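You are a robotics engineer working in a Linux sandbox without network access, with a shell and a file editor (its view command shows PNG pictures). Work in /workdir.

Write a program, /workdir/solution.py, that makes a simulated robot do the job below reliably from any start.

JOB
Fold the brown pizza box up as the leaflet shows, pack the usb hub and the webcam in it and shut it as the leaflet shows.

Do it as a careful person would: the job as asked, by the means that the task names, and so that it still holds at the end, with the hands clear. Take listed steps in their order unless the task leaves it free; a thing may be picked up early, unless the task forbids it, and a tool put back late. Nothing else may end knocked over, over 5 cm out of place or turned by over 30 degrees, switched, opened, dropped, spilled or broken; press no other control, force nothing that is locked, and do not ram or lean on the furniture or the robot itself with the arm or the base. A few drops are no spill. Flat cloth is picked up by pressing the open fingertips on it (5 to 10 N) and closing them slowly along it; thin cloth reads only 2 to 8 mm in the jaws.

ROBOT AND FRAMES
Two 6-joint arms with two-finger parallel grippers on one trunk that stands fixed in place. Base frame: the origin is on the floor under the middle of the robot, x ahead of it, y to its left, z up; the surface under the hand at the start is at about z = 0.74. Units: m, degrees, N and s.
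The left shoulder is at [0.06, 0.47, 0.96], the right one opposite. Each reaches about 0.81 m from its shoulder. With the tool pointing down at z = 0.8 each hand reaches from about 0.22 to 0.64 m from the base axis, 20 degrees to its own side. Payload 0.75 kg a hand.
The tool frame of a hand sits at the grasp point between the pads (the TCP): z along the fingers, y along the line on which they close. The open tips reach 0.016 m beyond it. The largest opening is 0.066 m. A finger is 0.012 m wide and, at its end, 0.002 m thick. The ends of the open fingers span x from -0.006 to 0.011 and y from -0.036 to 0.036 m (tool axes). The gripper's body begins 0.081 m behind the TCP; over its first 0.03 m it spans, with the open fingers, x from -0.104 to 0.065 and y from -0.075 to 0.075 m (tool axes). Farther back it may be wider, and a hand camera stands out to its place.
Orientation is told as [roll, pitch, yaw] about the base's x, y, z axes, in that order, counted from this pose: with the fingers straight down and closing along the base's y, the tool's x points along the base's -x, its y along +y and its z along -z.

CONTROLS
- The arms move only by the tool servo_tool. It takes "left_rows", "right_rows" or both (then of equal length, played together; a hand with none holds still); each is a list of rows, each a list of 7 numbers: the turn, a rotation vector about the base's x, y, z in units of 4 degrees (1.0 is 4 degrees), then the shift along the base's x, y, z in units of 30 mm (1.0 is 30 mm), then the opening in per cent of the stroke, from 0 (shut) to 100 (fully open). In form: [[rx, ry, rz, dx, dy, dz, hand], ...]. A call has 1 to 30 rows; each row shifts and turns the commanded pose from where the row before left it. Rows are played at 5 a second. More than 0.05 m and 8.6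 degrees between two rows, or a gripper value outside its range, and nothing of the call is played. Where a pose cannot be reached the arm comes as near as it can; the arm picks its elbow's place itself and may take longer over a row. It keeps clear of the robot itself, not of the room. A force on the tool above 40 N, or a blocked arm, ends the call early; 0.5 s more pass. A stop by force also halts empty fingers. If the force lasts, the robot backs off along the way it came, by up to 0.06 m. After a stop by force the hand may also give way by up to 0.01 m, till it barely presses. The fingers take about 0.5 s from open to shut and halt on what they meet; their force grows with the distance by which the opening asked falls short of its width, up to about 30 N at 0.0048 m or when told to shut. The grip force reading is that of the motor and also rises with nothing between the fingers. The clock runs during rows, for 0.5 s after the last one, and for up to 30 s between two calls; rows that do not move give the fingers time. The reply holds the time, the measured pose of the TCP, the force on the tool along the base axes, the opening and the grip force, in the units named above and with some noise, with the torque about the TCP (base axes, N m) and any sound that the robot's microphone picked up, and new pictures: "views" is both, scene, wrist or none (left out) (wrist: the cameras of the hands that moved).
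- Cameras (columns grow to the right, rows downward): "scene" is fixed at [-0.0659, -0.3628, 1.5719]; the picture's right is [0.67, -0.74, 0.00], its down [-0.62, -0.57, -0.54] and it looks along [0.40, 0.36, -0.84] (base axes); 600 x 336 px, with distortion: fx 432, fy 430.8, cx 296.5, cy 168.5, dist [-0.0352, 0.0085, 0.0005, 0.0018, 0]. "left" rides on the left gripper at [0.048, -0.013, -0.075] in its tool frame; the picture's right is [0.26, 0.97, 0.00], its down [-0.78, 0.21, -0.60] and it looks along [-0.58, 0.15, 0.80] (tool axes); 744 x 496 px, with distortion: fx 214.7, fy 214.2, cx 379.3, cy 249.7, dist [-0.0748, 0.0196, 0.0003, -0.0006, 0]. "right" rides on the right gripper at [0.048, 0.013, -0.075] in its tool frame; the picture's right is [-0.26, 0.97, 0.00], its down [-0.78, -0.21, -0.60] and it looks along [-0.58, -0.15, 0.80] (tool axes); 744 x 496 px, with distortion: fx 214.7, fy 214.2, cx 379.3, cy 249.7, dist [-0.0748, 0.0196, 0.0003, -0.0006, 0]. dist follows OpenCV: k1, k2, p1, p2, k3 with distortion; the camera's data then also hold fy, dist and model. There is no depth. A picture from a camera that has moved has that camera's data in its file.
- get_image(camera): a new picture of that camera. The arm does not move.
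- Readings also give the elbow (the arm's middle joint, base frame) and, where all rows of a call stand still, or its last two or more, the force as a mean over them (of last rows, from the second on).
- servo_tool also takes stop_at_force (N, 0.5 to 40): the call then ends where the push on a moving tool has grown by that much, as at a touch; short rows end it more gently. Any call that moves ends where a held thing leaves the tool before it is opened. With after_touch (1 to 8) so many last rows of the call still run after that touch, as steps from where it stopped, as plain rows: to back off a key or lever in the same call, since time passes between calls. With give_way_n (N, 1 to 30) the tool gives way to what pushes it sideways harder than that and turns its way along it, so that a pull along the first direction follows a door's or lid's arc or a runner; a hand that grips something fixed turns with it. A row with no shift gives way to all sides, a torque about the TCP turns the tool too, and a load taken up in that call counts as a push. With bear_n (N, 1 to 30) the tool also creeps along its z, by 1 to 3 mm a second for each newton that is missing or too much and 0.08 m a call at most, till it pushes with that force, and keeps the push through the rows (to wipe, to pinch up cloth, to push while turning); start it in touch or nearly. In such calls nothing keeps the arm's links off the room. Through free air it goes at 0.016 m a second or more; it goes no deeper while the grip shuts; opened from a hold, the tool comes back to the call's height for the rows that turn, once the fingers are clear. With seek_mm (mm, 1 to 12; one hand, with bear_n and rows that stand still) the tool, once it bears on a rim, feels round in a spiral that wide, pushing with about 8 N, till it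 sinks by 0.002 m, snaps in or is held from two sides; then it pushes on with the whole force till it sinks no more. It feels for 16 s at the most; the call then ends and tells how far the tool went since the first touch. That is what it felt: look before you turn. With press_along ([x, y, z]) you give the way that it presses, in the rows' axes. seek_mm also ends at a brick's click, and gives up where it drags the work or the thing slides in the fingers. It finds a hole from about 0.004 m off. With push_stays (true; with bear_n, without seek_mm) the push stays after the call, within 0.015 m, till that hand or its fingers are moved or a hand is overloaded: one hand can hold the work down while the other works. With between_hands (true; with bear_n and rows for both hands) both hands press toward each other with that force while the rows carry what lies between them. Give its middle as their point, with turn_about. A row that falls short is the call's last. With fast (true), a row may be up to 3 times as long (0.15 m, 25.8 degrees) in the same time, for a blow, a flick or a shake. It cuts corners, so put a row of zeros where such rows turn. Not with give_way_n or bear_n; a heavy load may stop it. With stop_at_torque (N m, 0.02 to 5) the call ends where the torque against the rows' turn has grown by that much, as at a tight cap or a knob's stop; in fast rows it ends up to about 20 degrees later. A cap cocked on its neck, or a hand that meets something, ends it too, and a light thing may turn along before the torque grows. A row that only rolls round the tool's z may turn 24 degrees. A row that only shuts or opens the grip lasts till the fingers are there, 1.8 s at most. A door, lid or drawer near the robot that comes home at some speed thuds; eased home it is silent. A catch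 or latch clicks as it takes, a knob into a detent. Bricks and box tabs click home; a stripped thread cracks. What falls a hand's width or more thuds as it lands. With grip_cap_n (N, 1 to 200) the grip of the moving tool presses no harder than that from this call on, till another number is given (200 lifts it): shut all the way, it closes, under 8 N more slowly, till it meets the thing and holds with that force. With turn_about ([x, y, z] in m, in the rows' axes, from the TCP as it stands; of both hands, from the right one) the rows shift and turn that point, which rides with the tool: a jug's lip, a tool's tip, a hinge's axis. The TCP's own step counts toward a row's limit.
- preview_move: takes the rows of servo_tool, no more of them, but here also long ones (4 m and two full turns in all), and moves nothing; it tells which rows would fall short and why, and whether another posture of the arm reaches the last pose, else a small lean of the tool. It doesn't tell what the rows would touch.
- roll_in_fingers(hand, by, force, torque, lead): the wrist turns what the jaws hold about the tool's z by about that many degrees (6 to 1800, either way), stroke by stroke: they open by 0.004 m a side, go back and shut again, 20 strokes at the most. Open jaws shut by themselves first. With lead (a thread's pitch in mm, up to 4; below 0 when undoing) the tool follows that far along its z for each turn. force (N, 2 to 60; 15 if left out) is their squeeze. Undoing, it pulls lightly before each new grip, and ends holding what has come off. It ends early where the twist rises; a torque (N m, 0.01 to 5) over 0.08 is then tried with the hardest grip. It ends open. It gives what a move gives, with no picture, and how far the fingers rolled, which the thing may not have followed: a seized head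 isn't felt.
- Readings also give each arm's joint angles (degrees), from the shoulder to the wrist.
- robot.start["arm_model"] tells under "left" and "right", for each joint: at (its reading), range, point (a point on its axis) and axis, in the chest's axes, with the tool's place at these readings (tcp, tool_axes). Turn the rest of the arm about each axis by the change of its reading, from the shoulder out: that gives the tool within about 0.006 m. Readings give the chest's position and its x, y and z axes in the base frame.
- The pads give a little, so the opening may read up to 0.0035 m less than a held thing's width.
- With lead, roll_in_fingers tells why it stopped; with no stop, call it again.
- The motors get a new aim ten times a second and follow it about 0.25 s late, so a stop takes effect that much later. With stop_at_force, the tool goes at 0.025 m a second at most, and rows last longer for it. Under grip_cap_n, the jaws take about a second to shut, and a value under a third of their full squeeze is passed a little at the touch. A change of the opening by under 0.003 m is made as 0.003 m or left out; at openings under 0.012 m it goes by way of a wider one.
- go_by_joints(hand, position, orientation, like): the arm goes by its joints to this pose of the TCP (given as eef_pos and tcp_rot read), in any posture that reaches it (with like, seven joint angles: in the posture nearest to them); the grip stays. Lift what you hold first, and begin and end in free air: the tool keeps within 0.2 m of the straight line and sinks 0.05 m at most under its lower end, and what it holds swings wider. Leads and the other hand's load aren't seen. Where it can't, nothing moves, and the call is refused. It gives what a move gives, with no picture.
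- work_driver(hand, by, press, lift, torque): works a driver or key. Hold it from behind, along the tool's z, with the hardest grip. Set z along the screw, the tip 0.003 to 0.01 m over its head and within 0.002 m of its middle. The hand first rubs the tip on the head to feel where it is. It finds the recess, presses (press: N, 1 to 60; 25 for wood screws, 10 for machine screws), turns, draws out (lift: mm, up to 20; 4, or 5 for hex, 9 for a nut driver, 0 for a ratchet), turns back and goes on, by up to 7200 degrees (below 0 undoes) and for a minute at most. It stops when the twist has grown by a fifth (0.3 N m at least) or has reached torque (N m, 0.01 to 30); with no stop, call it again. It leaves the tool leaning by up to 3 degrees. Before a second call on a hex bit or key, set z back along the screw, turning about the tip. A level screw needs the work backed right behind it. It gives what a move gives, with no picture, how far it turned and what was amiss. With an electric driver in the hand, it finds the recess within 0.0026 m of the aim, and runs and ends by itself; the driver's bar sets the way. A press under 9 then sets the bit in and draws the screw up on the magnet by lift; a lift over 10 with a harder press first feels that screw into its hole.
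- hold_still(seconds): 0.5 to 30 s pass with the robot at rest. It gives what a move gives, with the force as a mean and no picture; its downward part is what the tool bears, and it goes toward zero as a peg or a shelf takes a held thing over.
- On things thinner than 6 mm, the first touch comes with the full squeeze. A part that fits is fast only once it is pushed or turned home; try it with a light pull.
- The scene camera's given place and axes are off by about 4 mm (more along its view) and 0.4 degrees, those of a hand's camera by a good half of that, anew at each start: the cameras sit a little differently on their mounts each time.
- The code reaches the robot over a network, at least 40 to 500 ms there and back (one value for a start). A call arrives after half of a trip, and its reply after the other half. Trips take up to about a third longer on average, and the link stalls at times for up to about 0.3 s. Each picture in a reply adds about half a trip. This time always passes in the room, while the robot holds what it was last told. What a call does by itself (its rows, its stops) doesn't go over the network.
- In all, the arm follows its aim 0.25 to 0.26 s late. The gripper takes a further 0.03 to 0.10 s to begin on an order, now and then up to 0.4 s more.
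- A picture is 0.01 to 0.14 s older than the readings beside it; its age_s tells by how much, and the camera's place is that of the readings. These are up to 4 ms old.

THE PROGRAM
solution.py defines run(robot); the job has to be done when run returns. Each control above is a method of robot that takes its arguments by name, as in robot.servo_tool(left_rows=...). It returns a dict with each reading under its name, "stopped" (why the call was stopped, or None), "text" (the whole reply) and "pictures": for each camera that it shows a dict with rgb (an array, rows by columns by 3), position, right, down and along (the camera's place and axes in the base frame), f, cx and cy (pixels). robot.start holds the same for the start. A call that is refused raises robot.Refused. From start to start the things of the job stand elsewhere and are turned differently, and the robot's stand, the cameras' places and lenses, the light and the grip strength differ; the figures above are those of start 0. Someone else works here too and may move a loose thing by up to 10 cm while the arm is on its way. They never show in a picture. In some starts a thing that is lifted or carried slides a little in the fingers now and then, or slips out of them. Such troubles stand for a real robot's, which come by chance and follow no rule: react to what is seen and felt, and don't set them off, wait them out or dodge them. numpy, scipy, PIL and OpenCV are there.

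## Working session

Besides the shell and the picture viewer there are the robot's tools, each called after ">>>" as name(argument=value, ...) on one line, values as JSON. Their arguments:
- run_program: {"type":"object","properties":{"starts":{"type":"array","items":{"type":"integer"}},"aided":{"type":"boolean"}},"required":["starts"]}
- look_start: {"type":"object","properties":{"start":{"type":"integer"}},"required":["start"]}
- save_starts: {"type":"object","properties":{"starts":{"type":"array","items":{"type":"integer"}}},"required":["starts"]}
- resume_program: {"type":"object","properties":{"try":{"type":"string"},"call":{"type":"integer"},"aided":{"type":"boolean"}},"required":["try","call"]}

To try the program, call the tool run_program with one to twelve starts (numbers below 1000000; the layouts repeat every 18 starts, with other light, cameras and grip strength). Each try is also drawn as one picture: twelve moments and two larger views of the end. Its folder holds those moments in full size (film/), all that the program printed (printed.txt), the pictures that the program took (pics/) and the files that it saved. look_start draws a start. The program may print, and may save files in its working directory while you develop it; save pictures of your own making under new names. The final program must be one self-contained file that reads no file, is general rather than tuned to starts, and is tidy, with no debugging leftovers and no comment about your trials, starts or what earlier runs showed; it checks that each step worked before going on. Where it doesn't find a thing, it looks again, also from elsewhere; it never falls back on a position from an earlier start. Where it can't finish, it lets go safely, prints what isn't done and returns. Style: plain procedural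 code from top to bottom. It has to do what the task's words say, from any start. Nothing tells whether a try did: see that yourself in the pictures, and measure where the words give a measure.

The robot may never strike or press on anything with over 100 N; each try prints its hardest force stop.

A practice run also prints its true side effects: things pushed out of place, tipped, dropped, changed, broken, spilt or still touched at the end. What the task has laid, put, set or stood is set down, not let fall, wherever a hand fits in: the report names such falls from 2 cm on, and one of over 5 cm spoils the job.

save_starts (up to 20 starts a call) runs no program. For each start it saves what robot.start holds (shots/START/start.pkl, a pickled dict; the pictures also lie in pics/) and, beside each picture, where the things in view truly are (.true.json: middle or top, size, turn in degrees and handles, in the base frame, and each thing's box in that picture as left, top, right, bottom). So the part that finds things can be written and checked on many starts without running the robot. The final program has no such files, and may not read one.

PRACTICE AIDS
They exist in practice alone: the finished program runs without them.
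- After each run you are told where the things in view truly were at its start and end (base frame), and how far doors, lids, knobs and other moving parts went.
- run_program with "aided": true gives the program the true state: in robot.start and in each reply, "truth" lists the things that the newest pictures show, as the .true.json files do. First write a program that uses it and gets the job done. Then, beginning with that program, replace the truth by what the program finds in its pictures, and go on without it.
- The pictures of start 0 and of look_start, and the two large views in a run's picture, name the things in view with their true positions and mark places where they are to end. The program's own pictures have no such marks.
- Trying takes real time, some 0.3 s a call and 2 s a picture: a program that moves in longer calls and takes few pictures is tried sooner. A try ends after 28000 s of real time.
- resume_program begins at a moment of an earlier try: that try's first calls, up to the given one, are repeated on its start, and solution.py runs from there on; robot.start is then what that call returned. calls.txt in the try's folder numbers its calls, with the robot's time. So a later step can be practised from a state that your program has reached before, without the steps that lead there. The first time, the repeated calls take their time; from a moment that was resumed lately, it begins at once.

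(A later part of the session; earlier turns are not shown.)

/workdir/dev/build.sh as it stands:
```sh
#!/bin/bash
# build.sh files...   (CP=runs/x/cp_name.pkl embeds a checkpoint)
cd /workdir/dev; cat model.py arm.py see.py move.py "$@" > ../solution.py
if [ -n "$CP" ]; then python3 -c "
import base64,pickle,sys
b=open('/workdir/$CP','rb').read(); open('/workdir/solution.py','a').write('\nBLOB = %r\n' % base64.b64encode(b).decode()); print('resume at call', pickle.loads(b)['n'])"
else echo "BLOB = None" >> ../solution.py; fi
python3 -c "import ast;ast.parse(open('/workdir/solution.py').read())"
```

View /workdir/my/a.png

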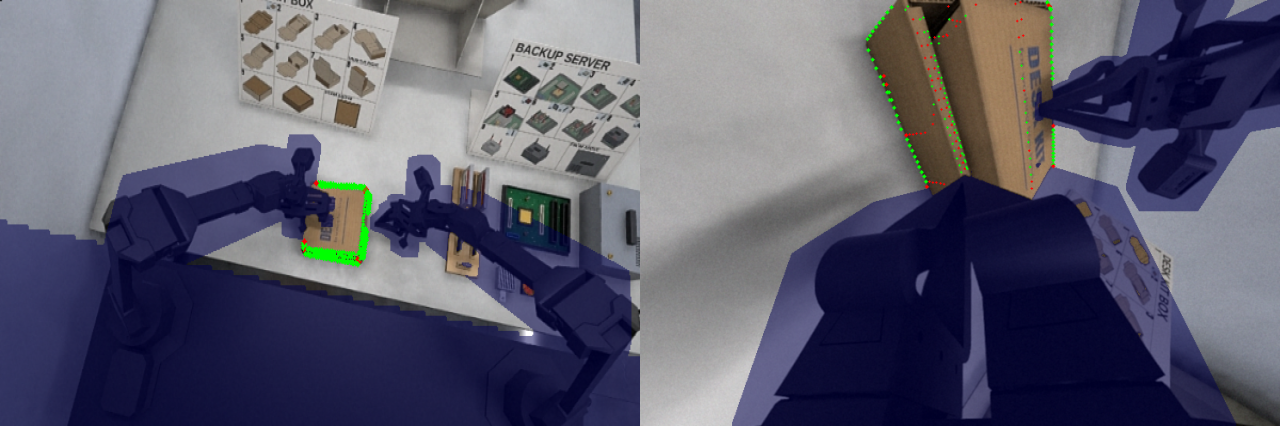

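```bash
cd /workdir/dev2; ls -la; cat build.sh; wc -l *.py
```

```text
total 144
drwxr-xr-x  2 agent agent  4096 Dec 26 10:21 .
drwxr-xr-x 14 agent agent  4096 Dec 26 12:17 ..
-rw-r--r--  1 agent agent  5035 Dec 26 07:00 arm.py
-rwxr-xr-x  1 agent agent   652 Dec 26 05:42 build.sh
-rw-r--r--  1 agent agent  7875 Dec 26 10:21 dbg.py
-rw-r--r--  1 agent agent  4642 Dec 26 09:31 dry.py
-rw-r--r--  1 agent agent   356 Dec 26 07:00 ed.py
-rw-r--r--  1 agent agent 13796 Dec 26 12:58 items.py
-rw-r--r--  1 agent agent 33775 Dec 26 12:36 job.py
-rw-r--r--  1 agent agent   611 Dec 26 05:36 lib.py
-rw-r--r--  1 agent agent  6360 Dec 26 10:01 model.py
-rw-r--r--  1 agent agent 10558 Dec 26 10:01 move.py
-rw-r--r--  1 agent agent  3640 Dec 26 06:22 rl.py
-rw-r--r--  1 agent agent 20190 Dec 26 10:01 see.py
-rw-r--r--  1 agent agent  1152 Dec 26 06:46 x1.py
#!/bin/bash
# build.sh ['python settings'] ; CP=runs/x/cp_N.pkl embeds a checkpoint ; FINAL=1 leaves dbg out
cd /workdir/dev2; cat model.py arm.py see.py move.py items.py job.py > ../solution.py
if [ -z "$FINAL" ]; then cat dbg.py >> ../solution.py; echo "$1" >> ../solution.py
if [ -n "$CP" ]; then python3 -c "
import base64,pickle,glob
b=open(glob.glob('/workdir/$CP')[0],'rb').read(); open('/workdir/solution.py','a').write('\nBLOB = %r\n' % base64.b64encode(b).decode()); print('resume at call', pickle.loads(b)['dbg']['n'])"
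else echo "BLOB = None" >> ../solution.py; fi; fi
python3 -c "import ast;ast.parse(open('/workdir/solution.py').read())"
   117 arm.py
   149 dbg.py
    70 dry.py
     6 ed.py
   267 items.py
   738 job.py
    12 lib.py
   155 model.py
   233 move.py
    53 rl.py
   367 see.py
    17 x1.py
  2184 total
```

```bash
cd /workdir/dev2; cat job.py
```

```text
# ---------------------------------------------------------------- holding and placing the box

# Where the box lies (x, y, yaw) so that both hands reach what they need for each part of the job.
SPOTS = {'side+': (0.345, 0.095, -4), 'side-': (0.40, 0.095, -2), 'front': (0.37, 0.09, -2), 'lid': (0.355, 0.045, 0)}


def lies_at(spot, within, degrees):
    return np.linalg.norm(world.x[:2] - spot[:2]) < within and abs(world.x[2] - spot[2]) < degrees


def carried(hand, goal, share):
    """A hand's aim, carried along with the box for a share of its way to a goal."""
    (tip, R), middle, change = aimed_tip(hand), np.r_[world.x[:2], 0], share * (goal - world.x[BOX])
    return dict(tip=middle + np.r_[change[:2], 0] + yawed(change[2]) @ (tip - middle), axes=yawed(change[2]) @ R)


def is_over(hand, x, y):
    return np.linalg.norm((tip_now(hand)[0] - at(x, y, 0))[:2]) < 0.02


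def hold_down(hand, x, y, lean, force=13):
    """Presses the blank onto the table with both fingertips."""
    def spot():
        return pose(x, y, 4.5, (0, lean), (0, -np.sign(lean)))
    if rig.holds[hand] != (x, y, lean) or not is_over(hand, x, y):
        aim_at(hand, spot, 54, 0.07)
        go(hand, [dict(spot(), back=0.012, speed=0.1), spot(), dict(force=(0, 0, -12), rows=3)], 0.04, see=True)
        rig.press[hand], rig.holds[hand] = press_for(hand, force), (x, y, lean)
        look(hand)
    if np.linalg.norm(tip_now(hand)[0] - spot()['tip']) > 0.025:
        raise Trouble('the blank is not under the fingers')


def drag(hand, goal):
    """The path of a hand that presses on the blank and takes it to a goal; a pull toward the shoulder lifts the hand, and a push digs it in."""
    tip = aimed_tip(hand)[0]
    way, inward = carried(hand, goal, 1)['tip'] - tip, (rig.arms[hand].points[1] - tip) * (1, 1, 0)
    lead = 5.5 * way / max(np.linalg.norm(way), 0.01)
    force = lead - (rig.press[hand] + lead @ inward / np.linalg.norm(inward)) * UP
    return [dict(carried(hand, goal, t), force=force) for t in np.linspace(0, 1, 5 + int(np.linalg.norm(way) / 0.01))] + [{}] * 2


def slide(hand, spot, brace=(0, 0, -6)):
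    """Slides the blank to a spot with the hand that holds it down, and then braces it with this further force."""
    for _ in range(4):
        way = np.linalg.norm(world.x[:2] - spot[:2])
        if way < 0.007:
            break
        goal = np.array([*spot[:2], world.x[2] + np.clip(spot[2] - world.x[2], -100 * way, 100 * way).clip(-5, 5)])
        go(hand, drag(hand, goal), see=True)
        look(hand, moved=goal)
    if not lies_at(spot, 0.015, 180):
        raise Trouble('the blank does not slide to its place')
    lag = (tip_now(hand)[0] - aimed_tip(hand)[0]) * (1, 1, 0)
    go(hand, [dict(shift=lag, force=box_way(*brace) - rig.press[hand] * UP, rows=3)])
    if np.linalg.norm(rig.reply[hand + '_contact_force']) > 26:
        go(hand, [dict(force=rig.force[hand] + 4 * UP, rows=2)])


def turning_spot(spot):
    """Where the blank can be turned to a spot's yaw without its corners reaching far out."""
    return np.array([spot[0] - 0.001 * max(abs(world.x[2]) - 5, 0), spot[1], world.x[2]])


def swing_blank(yaw, pivot):
    """The right hand swings the blank round the place where the left one holds it down, as long as it does not slip."""
    hold_down('right', 40, -165, -25)
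    for _ in range(8):
        change = np.clip(yaw - world.x[2], -8, 8)
        goal = world.x[BOX] + (*(box_way(*pivot) - yawed(change) @ box_way(*pivot))[:2] / 1000, change)
        right = drag('right', goal)
        left = [dict(axes=carried('left', goal, t)['axes'], force=(5 - rig.press['left']) * UP) for t in np.linspace(0, 1, len(right))]
        go_both(left, right, see=True)
        look(*HANDS, moved=goal)
        if abs(world.x[2] - yaw) < 3 or not is_over('right', 40, -165):
            break
    withdraw('right')


def place_blank(spot):
    """Slides and turns the blank till it lies near a spot."""
    pivot = 45 * (at(0, 55, 0)[0] < 0.33 or world.x[2] > 8), 55
    for _ in range(6):
        if lies_at(spot, 0.08, 6):
            return
        hold_down('left', *pivot, 15, 11)
        slide('left', np.r_[turning_spot(spot)[:2], spot[2]], NO_FORCE)
        if abs(world.x[2] - spot[2]) > 5:
            swing_blank(spot[2], pivot)
    raise Trouble('the blank does not turn to its place')


def leave_wall():
    go_free('right', [dict(force=NO_FORCE, rows=2), dict(grip=33, rows=2), dict(back=0.08)], 0.08, grip_cap_n=200, see=True)


def straddle_wall():
    def wall():
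        return pose(0, -78, 20, (0, 0), (1, 0))
    aim_at('right', wall, 40, 0.065)
    go('right', [dict(wall(), back=0.04, speed=0.1), wall()])


def place_tray(spot):
    """Slides the tray to a spot by its rolled front wall."""
    if lies_at(spot, 0.015, 5):
        return
    straddle_wall()
    go('right', [dict(grip=0), dict(rows=2)], grip_cap_n=20)
    for _ in range(3):
        if opening('right') > 4 and not lies_at(spot, 0.005, 3):
            go('right', [carried('right', spot, 1), dict(rows=2)], see=True)
            look('right', moved=spot)
    leave_wall()
    look('right')
    if not lies_at(spot, 0.015, 5):
        raise Trouble('the tray does not slide to its place')


def hold_tray(place, lean, force):
    """Holds the tray at a place by pressing on the top of its rolled wall."""
    def spot():
        return pose(0, -73.5, 55, (0, -lean), (0, 1))
    if rig.holds['right'] != (place, lean):
        if rig.holds['right']:
            withdraw('right')
        look('right')
        place_tray(SPOTS[place])
        aim_at('right', spot, 60, 0.04)
        go('right', [dict(spot(), back=0.008, speed=0.1), spot(), dict(force=(0, 0, -force), rows=4)], 0.04, see=True)
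        rig.holds['right'] = place, lean
        look('right')
    if np.linalg.norm(tip_now('right')[0] - spot()['tip']) > 0.02:
        raise Trouble('the tray is not under the fingers')


# ---------------------------------------------------------------- starting a fold, and the side walls

# A crease's place for the fingers, the way to its panel's edge, the panel's width, and the side for the hand's mount.
CREASES = {'side+': ((81.5, 50), (1, 0), 51, (0, 1)), 'side-': ((-81.5, 50), (-1, 0), 51, (0, 1)),
           'flap': ((0, 286.2), (0, 1), 42.3, (1, 0)), 'inner': ((-14, -139.3), (0, -1), 48.7, (1, 0))}
INBOARD = 8.5


def straddle(hinge, inboard=INBOARD, tilt=-3, gap=STROKE, **more):
    """The inner fingertip on the card so many mm short of a crease, and the hand leaning away from the outer one."""
    place, way, _, mount = CREASES[hinge]
    way = np.array(way)
    return pose(*(place - (inboard - 0.1 * max(tilt, 0)) * way), 3, -tilt * way, mount, -way, gap, **more)


def pry(hand, hinge, lean):
    """Starts a fold: the inner fingertip pins the card by the crease, the outer one nips the panel's edge, and the hand rolls.

    Tells whether the edge stayed in the jaws, and whether the outer fingertip bore too hard on the table to close in."""
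    place, way, width, _ = CREASES[hinge]
    out, top, wide = box_way(*way), 27 if hinge == 'inner' else 24, min(STROKE, width + INBOARD + 7)

    def past_crease(finger):
        return (fingertip(hand, finger * out) - at(*place, 3)) @ out * 1000
    inboard, stations = INBOARD, []
    go_free(hand, [straddle(hinge, inboard, lean, wide, back=0.012)])
    for _ in range(3):
        stations += [straddle(hinge, inboard, lean, wide, back=0.008, speed=0.08), straddle(hinge, inboard, lean, wide, speed=0.04)]
        go(hand, stations + [dict(force=-9 * UP, rows=3)])
        if abs(past_crease(-1) + INBOARD) < 3.5:
            break
        inboard, stations = inboard + 0.8 * (past_crease(-1) + INBOARD), [dict(force=NO_FORCE, rows=2), dict(back=0.008)]
    meet, press = width - past_crease(-1), max(11, press_for(hand, 12))
    closing = [straddle(hinge, inboard, lean, gap, grip=gap - 1) for gap in np.arange(meet, wide - 2.5, 6)[::-1]]
    go(hand, [dict(force=(3 - press) * UP)] + closing, grip_cap_n=200)
    go(hand, [dict(grip=meet - 13), dict(rows=2)], grip_cap_n=8)
    if past_crease(1) > width + 2 and rig.reply[hand + '_contact_force'][2] < 27:
        go(hand, [dict(force=rig.force[hand] - 7 * out), dict(rows=2)])
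    stuck = past_crease(1) > width + 3 or past_crease(-1) > 3
    roll = [straddle(hinge, inboard, tilt, opening(hand), grip=meet - 13, force=(0, 0, -press)) for tilt in np.linspace(0, top, 7)]
    go(hand, roll + [dict(rows=2)], 0.12)
    held, gaps = rig.reply[hand + '_gripper_force'] > 2.5, np.linspace(opening(hand), STROKE, 4)
    stations = [straddle(hinge, inboard, top, gap, grip=last, force=(0, 0, 4 - press)) for gap, last in zip([*gaps[1:], STROKE], gaps)]
    stations += [straddle(hinge, inboard, tilt) for tilt in np.linspace(top, 0, 5)[1:]]
    go(hand, stations + [dict(force=NO_FORCE, rows=2), dict(back=0.012), dict(back=0.04, speed=0.1)], 0.16, grip_cap_n=200, see=True)
    return held, stuck


def start_fold(hand, hinge, rest):
    """Pries at a flat panel till it has been bent far enough to stay off the table, at about this angle."""
    aim_at(hand, lambda: straddle(hinge), STROKE, 0.07)
    lean = -3
    for _ in range(10):
        held, stuck = pry(hand, hinge, lean)
        lean = np.clip(lean + (0.8 if stuck else -0.7), -5.5, -1)
        if held:
            doubt(slot(hinge), 2, max(fold(hinge), rest))
        look(hand)
        if held:
            return
    raise Trouble('the edge of the %s panel does not come off the table' % hinge)


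def side_station(side, angle, below, push=(0, 0), **more):
    """The outer fingertip so many mm below a side wall's edge; push is along the wall and square to it."""
    place, way, width, mount = CREASES[side]
    (c, s), out = heading(angle), np.array([*way, 0])
    along, square = c * out + s * UP, c * UP - s * out
    tip = (*place, 1.5) + width * along - 1.5 * square - below * (along if angle > 90 else UP)
    return pose(*tip, out[:2] * np.interp(angle, (20, 70), (8, 0)), mount, way, force=push[1] * square - push[0] * along, **more)


def lift_side(side):
    """The outer pad bears on the raised edge of a side wall and lifts it past the angle where it could slip."""
    (_, way, width, _), rest = CREASES[side], min(fold(side), 68)
    below = min(width * math.sin(math.radians(rest)) - 0.5, 12)
    start = side_station(side, rest, below, shift=0.006 * box_way(*way))
    arc = [side_station(side, a, below, (np.interp(a, (35, 70), (7, 2)), np.interp(a, (rest, rest + 12), (0, 2.5))))
           for a in np.arange(rest + 3, 72, 4)]
    bear = side_station(side, rest, below, (7 * (rest < 45), 0), rows=5)
    go('left', [dict(start, back=0.015, speed=0.08), start, dict(rows=1), bear, dict(rows=1)] + arc, 0.04, see=True)
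    look('left', **{side: max(65, fold(side))})


def overbend_side(side, most, seconds):
    """Pushes a raised side wall on, down toward the floor, and holds it there a while."""
    place, way, _, _ = CREASES[side]
    arc = [side_station(side, a, np.interp(a, (110, 140), (12, 8)), (0, 2.5)) for a in range(75, most - 8, 6)]
    go('left', arc + [side_station(side, most - 6, 8, (0, 8), rows=3)], 0.05)
    for _ in range(6):
        offset = fingertip('left', box_way(*way)) - at(*place, 1.5)
        lack = most - 2.3 - math.degrees(math.atan2(offset[2], offset @ box_way(*way))) % 360
        if lack < 1.5:
            break
        go('left', [dict(force=rig.force['left'] - np.clip(0.6 * lack, 1.5, 4) * UP, rows=2), dict(rows=2)])
    go('left', [dict(force=rig.force['left'] + 4 * UP, rows=2)])
    wait(seconds)
    go_free('left', [side_station(side, a, 12) for a in range(most - 5, 60, -10)] + [dict(back=0.05)], 0.06, see=True)
    look('left', **{side: 88})
    look('left', **{'fear' + side[-1]: -10, 'bear' + side[-1]: -10})


def stand_up(side):
    for attempt in range(7):
        if fold(side) > 82:
            return
        if fold(side) < 25:
            start_fold('left', side, 9)
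        else:
            aim_at('left', lambda: straddle(side), STROKE, 0.07)
        lift_side(side)
        if fold(side) > 45:
            overbend_side(side, 149, 10 + 3 * attempt)
        else:
            go_free('left', [dict(force=NO_FORCE, rows=2), dict(back=0.05)], 0.06, see=True)
            look('left', **{side: 8})
    raise Trouble('a side wall does not stand')


def raise_sides():
    for side, way in (('side+', 1), ('side-', -1)):
        if fold(side) < 82:
            place_blank(SPOTS[side])
            if rig.holds['left']:
                withdraw('left', 0.12)
            hold_down('right', -15 * way, -63, -41)
            slide('right', SPOTS[side], (3 * way, 0, -6))
            stand_up(side)
            withdraw('right', 0.06)


# ---------------------------------------------------------------- the ears

EAR_LEAN = {-1: -28, 1: 12}


def ear_signs(ear):
    return (1 if '+' in ear else -1), (1 if 'bear' in ear else -1)


def ear_station(ear, angle):
    """The outer fingertip low down on its arc round an ear's crease; toward the end the jaws shut and the hand leans inward."""
    (s, e), (c, n), (along, across) = ear_signs(ear), heading(87), heading(angle)
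    up, inward, onward = np.array([s * c, 0, n]), np.array([-s * n, 0, c]), np.array([0, e, 0])
    behind = across * onward - along * inward
    tip = (s * 81.5, e * 78.1, 1.5) + 14 * up + 44 * (along * onward + across * inward) + (2 + 5 * across) * behind
    gap, lean = np.interp(angle, (0, 80, 102, 130), (STROKE, 28, 28, 0)), np.interp(angle, (110, 160), (0, 24))
    return pose(*tip, (-s * lean, EAR_LEAN[e]), (0, 1), (s, 0), gap)


def ear_start(ear):
    """The station behind an ear; the outer finger comes down well clear of an ear that stands open."""
    station, out = ear_station(ear, min(fold(ear), 60) - 18), box_way(ear_signs(ear)[0], 0)
    R, p = (frame[NAMES.index(ear)] for frame in frames_now())
    corners = p + np.array(PANELS[ear][3]) @ R[:, :2].T / 1000
    lack = np.max((corners - station['tip']) @ out) - station['grip'] / 2000 + 0.013
    return dict(station, shift=np.clip(lack, 0, 0.012) * (fold(ear) < 10) * out)


def tuck_ear(hand, ear):
    """Pushes an ear round its crease, and then sets its side wall upright again. A back ear must be square to let the back wall rise."""
    (s, e), side = ear_signs(ear), 'side' + ear[-1]
    for attempt in range(5):
        if fold(ear) > (76 if e < 0 else 88.5 - 2 * attempt):
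            return
        aim_at(hand, lambda: ear_start(ear), STROKE, 0.06)
        look(hand, **{ear: fold(ear)})
        go(hand, [ear_start(ear)] + [ear_station(ear, a) for a in [*np.arange(min(fold(ear), 60) - 7, 162, 11), 162]] + [dict(rows=2)])
        lag = np.clip(aimed_tip(hand)[0] - tip_now(hand)[0], -0.008, 0.008) * (1, 1, 0)
        go(hand, [dict(shift=lag, rows=2), dict(rows=4 + 3 * e + 6 * attempt)])
        home = [ear_station(ear, angle) for angle in range(147, 55, -15)] + [dict(back=0.06)]
        nudge = [pose(s * x, e * 50, z, (0, EAR_LEAN[e]), (0, 1), (s, 0), 50) for x, z in ((100, 65), (100, 36), (79, 36), (94, 36), (94, 70))]
< truncated lines 311-394 >
...      path = [front_station(on_inner_wall(front, curled, 24) - (28, 0), 35, 0, 1)]
        path += [front_station(on_inner_wall(f, curled, 22), 35, 0, 1) for f in np.linspace(front, 89, 7)]
        path += [roll_station(c) for c in np.arange(100, curled + 5, -10)[::-1]]
    approach('right', path[0], path[0]['grip'], back=0.04)
    go('right', path, 0.05)
    go('right', [roll_station(c) for c in range(110, 131, 10)], 0.05)
    go('right', [roll_station(c) for c in range(140, 161, 10)], 0.05)


def fold_front():
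    for attempt in range(9):
        rolled = fold('front') > 82 and curl() > 160
        if rolled and (rig.clicked or attempt > 4):
            withdraw('left', 0.1)
            return
        tuck_front_ears()
        if rolled:
            straddle_wall()
            seat_tabs()
        elif fold('front') > 15 or curl() > 55:
            roll_front()
            seat_tabs()
        else:
            if on_inner_wall(fold('front'), curl(), 48.7)[1] < 10:
                start_fold('right', 'inner', 7)
            raise_front()
    raise Trouble('the front wall does not lock')


# ---------------------------------------------------------------- the lid

NEARLY_SHUT, SHUT = 164, 172


def lid_slope():
    return fold('back') + fold('lid')


def lid_end(back, lid):
    """Where (Y, Z) the lid's far crease is."""
    return (81.5, 1.5) + 51.1 * heading(back) + 153.6 * heading(back + lid)


def look_at_lid(**expected):
    """Measures the back wall, the lid and the flap together, with every camera."""
    look(*ERRORS, **{'back': fold('back'), 'lid': fold('lid'), 'flap': fold('flap'), **expected})


def flap_edge(back, lid):
    tilt = back + lid + fold('flap')
    return lid_end(back, lid) + 42.3 * heading(tilt) + 1.5 * heading(tilt - 90)


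def ramp_station(back, lid, slack, away=0):
    """The left hand's far fingertip under the flap, so many mm in from its edge."""
    point = flap_edge(back, lid) - slack * heading(max(55, back + lid + fold('flap')))
    return pose(0, *(point + (away - 2, 0)), (0, 30), (1, 0), (0, 1), 46)


def lift_lid():
    """Lifts flap, lid and back wall on the ramp of a finger's pad; till the finger fits well under the flap, only part of the way.

    The fingertip draws outward as it lifts, for an inward rub would bend the lid's crease instead of the back wall's."""
    back, lid = max(fold('back'), 0), max(fold('lid'), 0)
    slack = min((flap_edge(back, lid)[1] - 2.5) / heading(55)[1], 25)
    most, last = (min(92, 96 - lid), slack - 7) if slack > 16 else (40, slack + 6)
    angles = np.r_[back + np.array([0, 1, 2, 4, 7, 10]), np.arange(most, back + 12, -5)[::-1]]
    path = [ramp_station(b, lid + min(b - back, 6 if slack > 16 else 9), np.interp(b, (back + 12, most), (slack, last))) for b in angles]
    start = ramp_station(back, lid, slack, 12)
    settle('left', start, box_way(0, 0.006, 0.002))
    go('left', [start] + path[:7], 0.05)
    go('left', path[7:] + [dict(rows=10 if slack > 16 else 3)], 0.1)
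    home = [station for station, b in zip(path, angles) if b > 0.3 * most][::-2]
    go_free('left', home + [dict(shift=box_way(0, 0.03, -0.005)), dict(back=0.04)], see=True)
    look_at_lid(back=0.55 * most - 15, lid=max(lid, 4))


def raise_lid():
    hold_tray('lid', 28, 18)
    for _ in range(7):
        if fold('back') > 18:
            withdraw('right', 0.04)
            return
        if flap_edge(fold('back'), fold('lid'))[1] < 12:
            start_fold('left', 'flap', 8)
        lift_lid()
    raise Trouble('the lid does not rise')


def corner_station(back, lid, down=0, forward=0):
    """The left hand astride the lid's crease: one fingertip on the lid and, from about 65 degrees on, the other behind the back wall."""
    inward = heading(back + lid + 90)
    front = lid_end(back, lid) - np.interp(back + lid, (94, 110), (20, 96)) * heading(max(back + lid, 60)) - 2.5 * inward
    span, lean = (83.5, 40) - front, np.interp(back + lid, (45, 110, 140), (55, 45, 38))
    lean = min(lean, math.degrees(math.atan2(-span[1], span[0]))) if lid > 45 else lean
    return pose(0, *front, (0, lean), (1, 0), (0, -1), min(STROKE, np.linalg.norm(span)), force=(0, *(down * inward - (forward, 0))))


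def tip_lid(most):
    """Pushes the lid from behind till the back wall stands and the lid's crease is bent by this angle."""
    def start():
        return corner_station(fold('back') - 8, fold('lid'))
    aim_at('left', start, STROKE, 0.05, ('right', 'scene'))
    back, lid = fold('back'), fold('lid')
    rise = [corner_station(b, lid + 10 * (b - back) / (90 - back), 1) for b in np.arange(back, 90, 6)]
    go('left', [start()] + rise + [corner_station(90, a, 1.5) for a in np.arange(most, lid + 8, -4)[::-1]] + [dict(rows=2)], 0.05)
    doubt([slot('back'), slot('lid')], (1, 4), (90, most))


def let_lid_back(lid):
    go_free('left', [corner_station(90 - 52 * t, lid + (24 - lid) * t) for t in np.linspace(0.1, 1, 10)] + [dict(back=0.05)], 0.12, see=True)
    look_at_lid(back=46, lid=32)


def stand_lid():
    """Bends the back wall and the lid till the lid stays about upright."""
    hold_tray('lid', 40, 14)
    for _ in range(3):
        if lid_slope() > 62:
            return
        tip_lid(58)
        wait(5)
        let_lid_back(58)
    raise Trouble('the lid does not stand')


def on_lid(point, **folds):
    """A place on the flat blank's lid, in mm, and the lid's axes, in the base frame."""
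    R, p = (frame[NAMES.index('lid')] for frame in frames_now(**folds))
    return p + R @ point / 1000, R


def pinch_station(hinge, angle, **more):
    """The jaws across a wing or the flap of the raised lid; as the flap folds, the lid leans back."""
    if hinge == 'flap':
        crease, R = on_lid((10, 286.2, 0), back=fold('back') - 0.1 * angle, lid=fold('lid') - 0.1 * angle)
        out, along, radius, tilt, mount = R[:, 1], -R[:, 0], 0.022, heading(65), -1
    else:
        side = 1 if '+' in hinge else -1
        crease, R = on_lid((77 * side, 252, 0))
        out, along, radius, tilt, mount = side * R[:, 0], R[:, 1], 0.034, heading(22), 1
    panel = heading(angle) @ (out, R[:, 2])
    return dict(tip=crease + radius * panel, axes=axes_of(-tilt @ (along, panel), mount * panel), **more)


def rise_over_lid():
    """Moves the left hand along the lid till it is beyond its end, and then toward its middle."""
    end, R = on_lid((0, 350, 0))
    across, along, _ = (end - aimed_tip('left')[0]) @ R
    go_free('left', [dict(shift=max(0, along) * R[:, 1]), dict(shift=0.7 * across * R[:, 0])], 0.12, see=True)


def pinch_over(hinge, most, seconds):
    """Pinches a wing or the flap and turns it about its crease."""
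    loosen([slot('back'), slot('lid')], 2)
    aim_at('left', lambda: pinch_station(hinge, fold(hinge)), 46, np.interp(lid_slope(), (76, 90), (0.06, 0.03)), ('right',))
    rest, end = fold(hinge), 0.62 * (most - 15)
    go_free('left', [pinch_station(hinge, rest, back=0.03)], 0.08)
    go('left', [pinch_station(hinge, rest), dict(grip=0, rows=1), dict(rows=1)])
    go('left', [pinch_station(hinge, a) for a in np.arange(most, rest + 3, -6)[::-1]] + [dict(rows=3)], 0.2)
    wait(seconds)
    home = [pinch_station(hinge, a) for a in np.linspace(most, end, 10)]
    go_free('left', home + [dict(grip=26, rows=2), dict(back=0.05, speed=0.08)], 0.2)
    if hinge == 'flap':
        go_free('left', [dict(shift=0.08 * UP)], 0.12, see=True)
    else:
        rise_over_lid()
    look_at_lid(**{'back': fold('back') - 12 * (hinge == 'flap'), 'flap': fold('flap') * (fold('flap') > 30), hinge: end})


def fold_wings_and_flap():
    stand_lid()
    for wing, x in (('wing+', 70), ('wing-', -70)):
        for attempt in range(3):
            if fold(wing) < 82:
                if wing == 'wing-':
                    approach('left', dict(pinch_station(wing, 60), tip=on_lid((x, 335, 60))[0]), 46, back=0)
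                pinch_over(wing, 158 + 2 * attempt, 15 + 7 * attempt)
        if fold(wing) < 78:
            raise Trouble('a wing does not stay folded')
    for _ in range(3):
        if fold('flap') > 45:
            return
        pinch_over('flap', 118, 0.5)
    raise Trouble('the flap does not stay folded')


def blade_station(lid, flap, push=0):
    """The right hand's shut fingertips on the outer face of the flap."""
    along, inward = heading(90 + lid + flap), heading(180 + lid + flap)
    return pose(0, *(lid_end(90, lid) + 23 * along - 2 * inward), (0, -48), (1, 0), grip=0, force=(0, *(push * inward)))


def tuck_flap():
    """The right hand bends the flap in and keeps it so while the left one lowers the lid. Tells whether it went in behind the front wall."""
    withdraw('right', 0.06)
    approach('right', blade_station(fold('lid'), fold('flap')), 0, back=0.045, see=True)
    held = fold('lid')
    look('right', lid=held + 2, flap=fold('flap'))
    lid, flap, finger = fold('lid'), fold('flap'), tip_now('left')[0]
    go_free('right', [dict(blade_station(lid, flap), back=0.012)], 0.06)
    go('right', [blade_station(lid, flap)], 0.04)
    rows = np.linspace((flap, 0), (105, 4.5), 10)
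    go_both([corner_station(90, held, 1.5, push) for _, push in rows] + [{}] * 2, [blade_station(lid, *row) for row in rows] + [{}] * 2)
    lead = lid - held + (tip_now('left')[0] - finger) @ box_way(0, *heading(180 + lid)) * 1000
    rows = np.linspace((lid, 105, 1.5), (80, 100, 4), 20)
    go_both([corner_station(90, angle - lead, down, 4.5) for angle, _, down in rows] + [{}] * 2,
            [blade_station(angle, bend, 4.5) for angle, bend, _ in rows] + [{}] * 2)
    go_both([corner_station(90, 82, 4, push) for push in (3.5, 2.5, 1.5, 0.5)],
            [dict(force=NO_FORCE, rows=2), dict(shift=box_way(0, -0.01, 0.002), rows=2), dict(shift=box_way(0, -0.03, 0.02), rows=3)], see=True)
    doubt(slot('flap'), 2, 90)
    look('right', lid=88)
    return fold('lid') > 78


def find_lid():
    """Measures a lid that may be shut, with its flap hidden, or may have sprung open."""
    doubt(slot('flap'), 2, 88)
    look(*ERRORS, back=88, lid=92)
    if lid_slope() < NEARLY_SHUT:
        look_at_lid(back=55, lid=50, flap=55)


def lower_lid():
    """Brings the lid down with its flap behind the front wall, or else lets it back up."""
    if fold('flap') < 45:
        fold_wings_and_flap()
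    hold_tray('lid', 40, 14)
    approach('left', dict(corner_station(fold('back') - 8, fold('lid')), shift=0.12 * UP), STROKE, back=0.06)
    tip_lid(51)
    if not tuck_flap():
        let_lid_back(70)
        find_lid()


def press_lid():
    if not is_over('left', 0, 55):
        aim_at('left', lambda: corner_station(90, 80), STROKE, 0.04)
    go('left', [corner_station(90, a, 8) for a in range(83, 93, 2)] + [dict(rows=5)], 0.04)
    go_free('left', [dict(force=NO_FORCE, rows=2), dict(shift=(0, 0.004, 0.03), grip=STROKE), dict(shift=(0, 0.03, 0.08))], 0.04)
    park('right')
    wait(10)
    find_lid()


def shut_lid():
    """Only a tucked flap lets the lid lie level: one that rests on the front wall props it up."""
    for _ in range(4):
        if lid_slope() < NEARLY_SHUT:
            lower_lid()
        if lid_slope() >= NEARLY_SHUT:
            press_lid()
        if lid_slope() > SHUT and min(fold('wing+'), fold('wing-')) > 75:
            return
    raise Trouble('the lid does not stay shut')


# ---------------------------------------------------------------- the job


def connect(robot):
    rig.robot, rig.reply = robot, robot.start
    world.x, world.cov = np.zeros(len(SPREAD)), np.diag(SPREAD ** 2)
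    for hand in HANDS:
        rig.arms[hand] = read_chain(robot.start, hand)
        rig.command[hand], rig.grip[hand], rig.bias[hand], rig.holds[hand] = read_pose(hand), opening(hand), np.zeros(6), None
        resync(hand)
    for name in ERRORS:
        world.white[name] = table_colour(robot.start['pictures'][name])
    for view in views_of(*HANDS):
        seat_camera(view)


def survey():
    """Finds the blank, and lets each hand learn its own errors from it."""
    for attempt in range(3):
        world.x[:2] = 0.35, 0.1
        share, spot = find_box(views_of(*ERRORS), range(-180, 180, 3))
        if share > 0.5:
            break
        hover('left', (0.32, 0.42 - 0.12 * attempt, 1.0), (1, 0, 0))
        hover('right', LOOKOUTS[attempt], (1, 0, 0))
    else:
        raise Trouble('the blank is not to be seen')
    doubt(BOX, (0.02, 0.02, 4), spot)
    estimate(views_of('scene'))
    hover('right', LOOKOUTS[0], (1, 0, 0))
    hover('left', (np.clip(world.x[0] + 0.02, 0.3, 0.45), max(world.x[1] + 0.1, 0.17), 0.95), (1, 0, 0), see=True)
    for hand in HANDS:
        estimate(views_of(hand), searched=True)
    look(*ERRORS)


def try_move(hand, station, **options):
    try:
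        go_free(hand, [station], 0.06, **options)
    except Trouble:
        resync(hand)


def back_off():
    """Sets down what a hand carries, opens the hands and lifts them clear."""
    for hand in HANDS:
        resync(hand)
        if rig.grip[hand] == 0 and opening(hand) > 12:
            try_move(hand, dict(shift=UP * min(0, TABLE + 0.007 - tip_now(hand)[0][2])), stop_at_force=15)
        try_move(hand, dict(grip=min(STROKE, opening(hand) + 14), rows=4), grip_cap_n=200)
        try_move(hand, dict(back=0.04))
        try_move(hand, dict(shift=UP * np.clip(0.93 - tip_now(hand)[0][2], 0, 0.12)))


STEPS = [('find the blank', survey, ()), ('make room to fold', make_room, ()),
         ('raise the side walls', raise_sides, ('side+', 'side-')), ('tuck the front ears in', tuck_front_ears, ('fear+', 'fear-')),
         ('fold the front wall', fold_front, ('front', 'top', 'inner')), ('tuck the back ears in', tuck_back_ears, ('bear+', 'bear-')),
         ('raise the lid', raise_lid, ('back', 'lid')), ('pack the usb hub and the webcam', pack, ()),
         ('fold the wings and the flap', fold_wings_and_flap, ('back', 'lid', 'wing+', 'wing-', 'flap')),
         ('shut the lid', shut_lid, ('back', 'lid', 'flap'))]


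def persist(step, hinges):
    """Does a step; after trouble the hands back off, the box is measured anew, and the step is taken up again."""
    for tries_left in (3, 2, 1, 0):
        try:
            return step()
        except Trouble:
            back_off()
            if not tries_left:
                raise
        if step is not survey:
            hover('right', LOOKOUTS[0], (1, 0, 0))
            hover('left', (0.38, 0.26, 1.03), (1, 0, 0), see=True)
            loosen([slot(hinge) for hinge in hinges], 30)
            look(*ERRORS, **{hinge: fold(hinge) for hinge in hinges})


def run(robot):
    connect(robot)
    for index, (_, step, hinges) in enumerate(STEPS):
        try:
            persist(step, hinges)
        except Trouble as reason:
            print('Stopped, because %s. Not done: %s.' % (reason, '; '.join(name for name, _, _ in STEPS[index:])))
            return
    park('left')
    print('The box is folded, packed and shut.')
```

```bash
cd /workdir/dev2; sed -n 305,400p job.py
```

```text
        look(hand, **{ear: fold(ear)})
        go(hand, [ear_start(ear)] + [ear_station(ear, a) for a in [*np.arange(min(fold(ear), 60) - 7, 162, 11), 162]] + [dict(rows=2)])
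        lag = np.clip(aimed_tip(hand)[0] - tip_now(hand)[0], -0.008, 0.008) * (1, 1, 0)
        go(hand, [dict(shift=lag, rows=2), dict(rows=4 + 3 * e + 6 * attempt)])
        home = [ear_station(ear, angle) for angle in range(147, 55, -15)] + [dict(back=0.06)]
        nudge = [pose(s * x, e * 50, z, (0, EAR_LEAN[e]), (0, 1), (s, 0), 50) for x, z in ((100, 65), (100, 36), (79, 36), (94, 36), (94, 70))]
        go_free(hand, home + nudge, 0.08, see=True)
        look(hand, **{side: 87, ear: 85})
    raise Trouble('an ear does not stay folded')


def tuck_front_ears():
    hold_down('left', -15, 55, 42)
    slide('left', SPOTS['front'])
    tuck_ear('right', 'fear+')
    tuck_ear('right', 'fear-')


def tuck_back_ears():
    hold_tray('front', 28, 18)
    tuck_ear('left', 'bear+')
    tuck_ear('left', 'bear-')


# ---------------------------------------------------------------- the front wall


def curl():
    return fold('top') + fold('inner')


def on_inner_wall(front, curled, radius):
    """A point (Y, Z) on the outer face of the inner wall, with the front wall and its roll folded by these angles."""
    wall, top, inner = (heading(180 - angle) for angle in (front, front + min(0.8 * curled, 90), front + curled))
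    return (-81.5, 1.5) + 51.1 * wall + 6.7 * top + radius * inner + 1.5 * heading(270 - front - curled)


def front_station(point, lean, gap, finger, **more):
    """The right hand with its near (-1) or far (+1) fingertip at a point (Y, Z) before the front wall."""
    return pose(-4, *point, (0, -lean), (1, 0), (0, finger), gap, **more)


def raise_front():
    """Slips the near fingertip under the inner wall, and lifts it and the front wall on the ramp of its pad."""
    ramp, edge = heading(125), on_inner_wall(fold('front'), curl(), 48.7)
    slack = min((edge[1] - 2.5) / ramp[1], 20)
    start = front_station(edge - slack * ramp - (10, 0), 30, 46, -1)
    settle('right', start, box_way(0, -0.006, 0.002))
    path = [front_station(on_inner_wall(f, curl() + 0.3 * f, 48.7) - slack * ramp + (2, 0), 30, 46, -1) for f in range(0, 81, 8)]
    go('right', [start] + path + [dict(rows=3)], 0.05)
    go_free('right', path[:4:-1] + [dict(shift=box_way(0, -0.025)), dict(back=0.03)], 0.08, see=True)
    look('right', front=40, top=4, inner=10)


def roll_station(curled):
    """The far fingertip on the inner wall, and from a curl of 60 degrees on the near one behind the front wall.

    The fingertip starts near the creases and draws outward, so that the top's crease bends before the inner wall's."""
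    point, lean = on_inner_wall(89, curled, np.interp(curled, (40, 130), (22, 42))), np.interp(curled, (60, 100, 150), (35, 24, 0))
    gap = np.clip((point[0] - np.interp(curled, (50, 85, 130), (-98, -88, -85))) / math.cos(math.radians(lean)), 0, STROKE)
    return front_station(point, lean, gap, 1, force=(0, *(np.maximum(heading(curled), 0) * (3, -3))))


def seat_tabs():
    """Pinches the rolled wall, eases the grip and draws the inner layer down till the tabs click into their slots."""
    go('right', [front_station((-78, 11), 0, 0, 1, force=NO_FORCE, rows=3), dict(rows=3)], 0.04)
    for out, down in ((10, 10), (12, 14), (14, 17)):
        if opening('right') > 11 and not rig.clicked:
            go('right', [dict(force=5 * UP, grip=0, rows=3), dict(rows=3)])
        for force in (box_way(0, -out), box_way(0, -out, -down)):
            if not rig.clicked:
                go('right', [dict(force=force, grip=8.3, rows=3), dict(rows=2)])
    leave_wall()
    loosen(BOX, (0.005, 0.005, 1))
    if rig.clicked:
        doubt([slot('front'), slot('top'), slot('inner')], 1, (90, 81, 98))
        look('right')
    else:
        go_free('right', [dict(shift=box_way(0, -0.05, 0.02))], see=True)
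        look(*ERRORS, front=90, top=82, inner=98)


def roll_front():
    """The far fingertip rolls the inner wall over and down while the near one backs the front wall."""
    front, curled = fold('front'), curl()
    if curled > 55:
        path = [front_station(on_inner_wall(f, 72, 42), 35, STROKE, 1) for f in np.linspace(min(front, 60) - 8, 89, 7)]
        path += [roll_station(c) for c in (80, 90, 100)]
    else:
        path = [front_station(on_inner_wall(front, curled, 24) - (28, 0), 35, 0, 1)]
        path += [front_station(on_inner_wall(f, curled, 22), 35, 0, 1) for f in np.linspace(front, 89, 7)]
        path += [roll_station(c) for c in np.arange(100, curled + 5, -10)[::-1]]
    approach('right', path[0], path[0]['grip'], back=0.04)
    go('right', path, 0.05)
    go('right', [roll_station(c) for c in range(110, 131, 10)], 0.05)
    go('right', [roll_station(c) for c in range(140, 161, 10)], 0.05)
```

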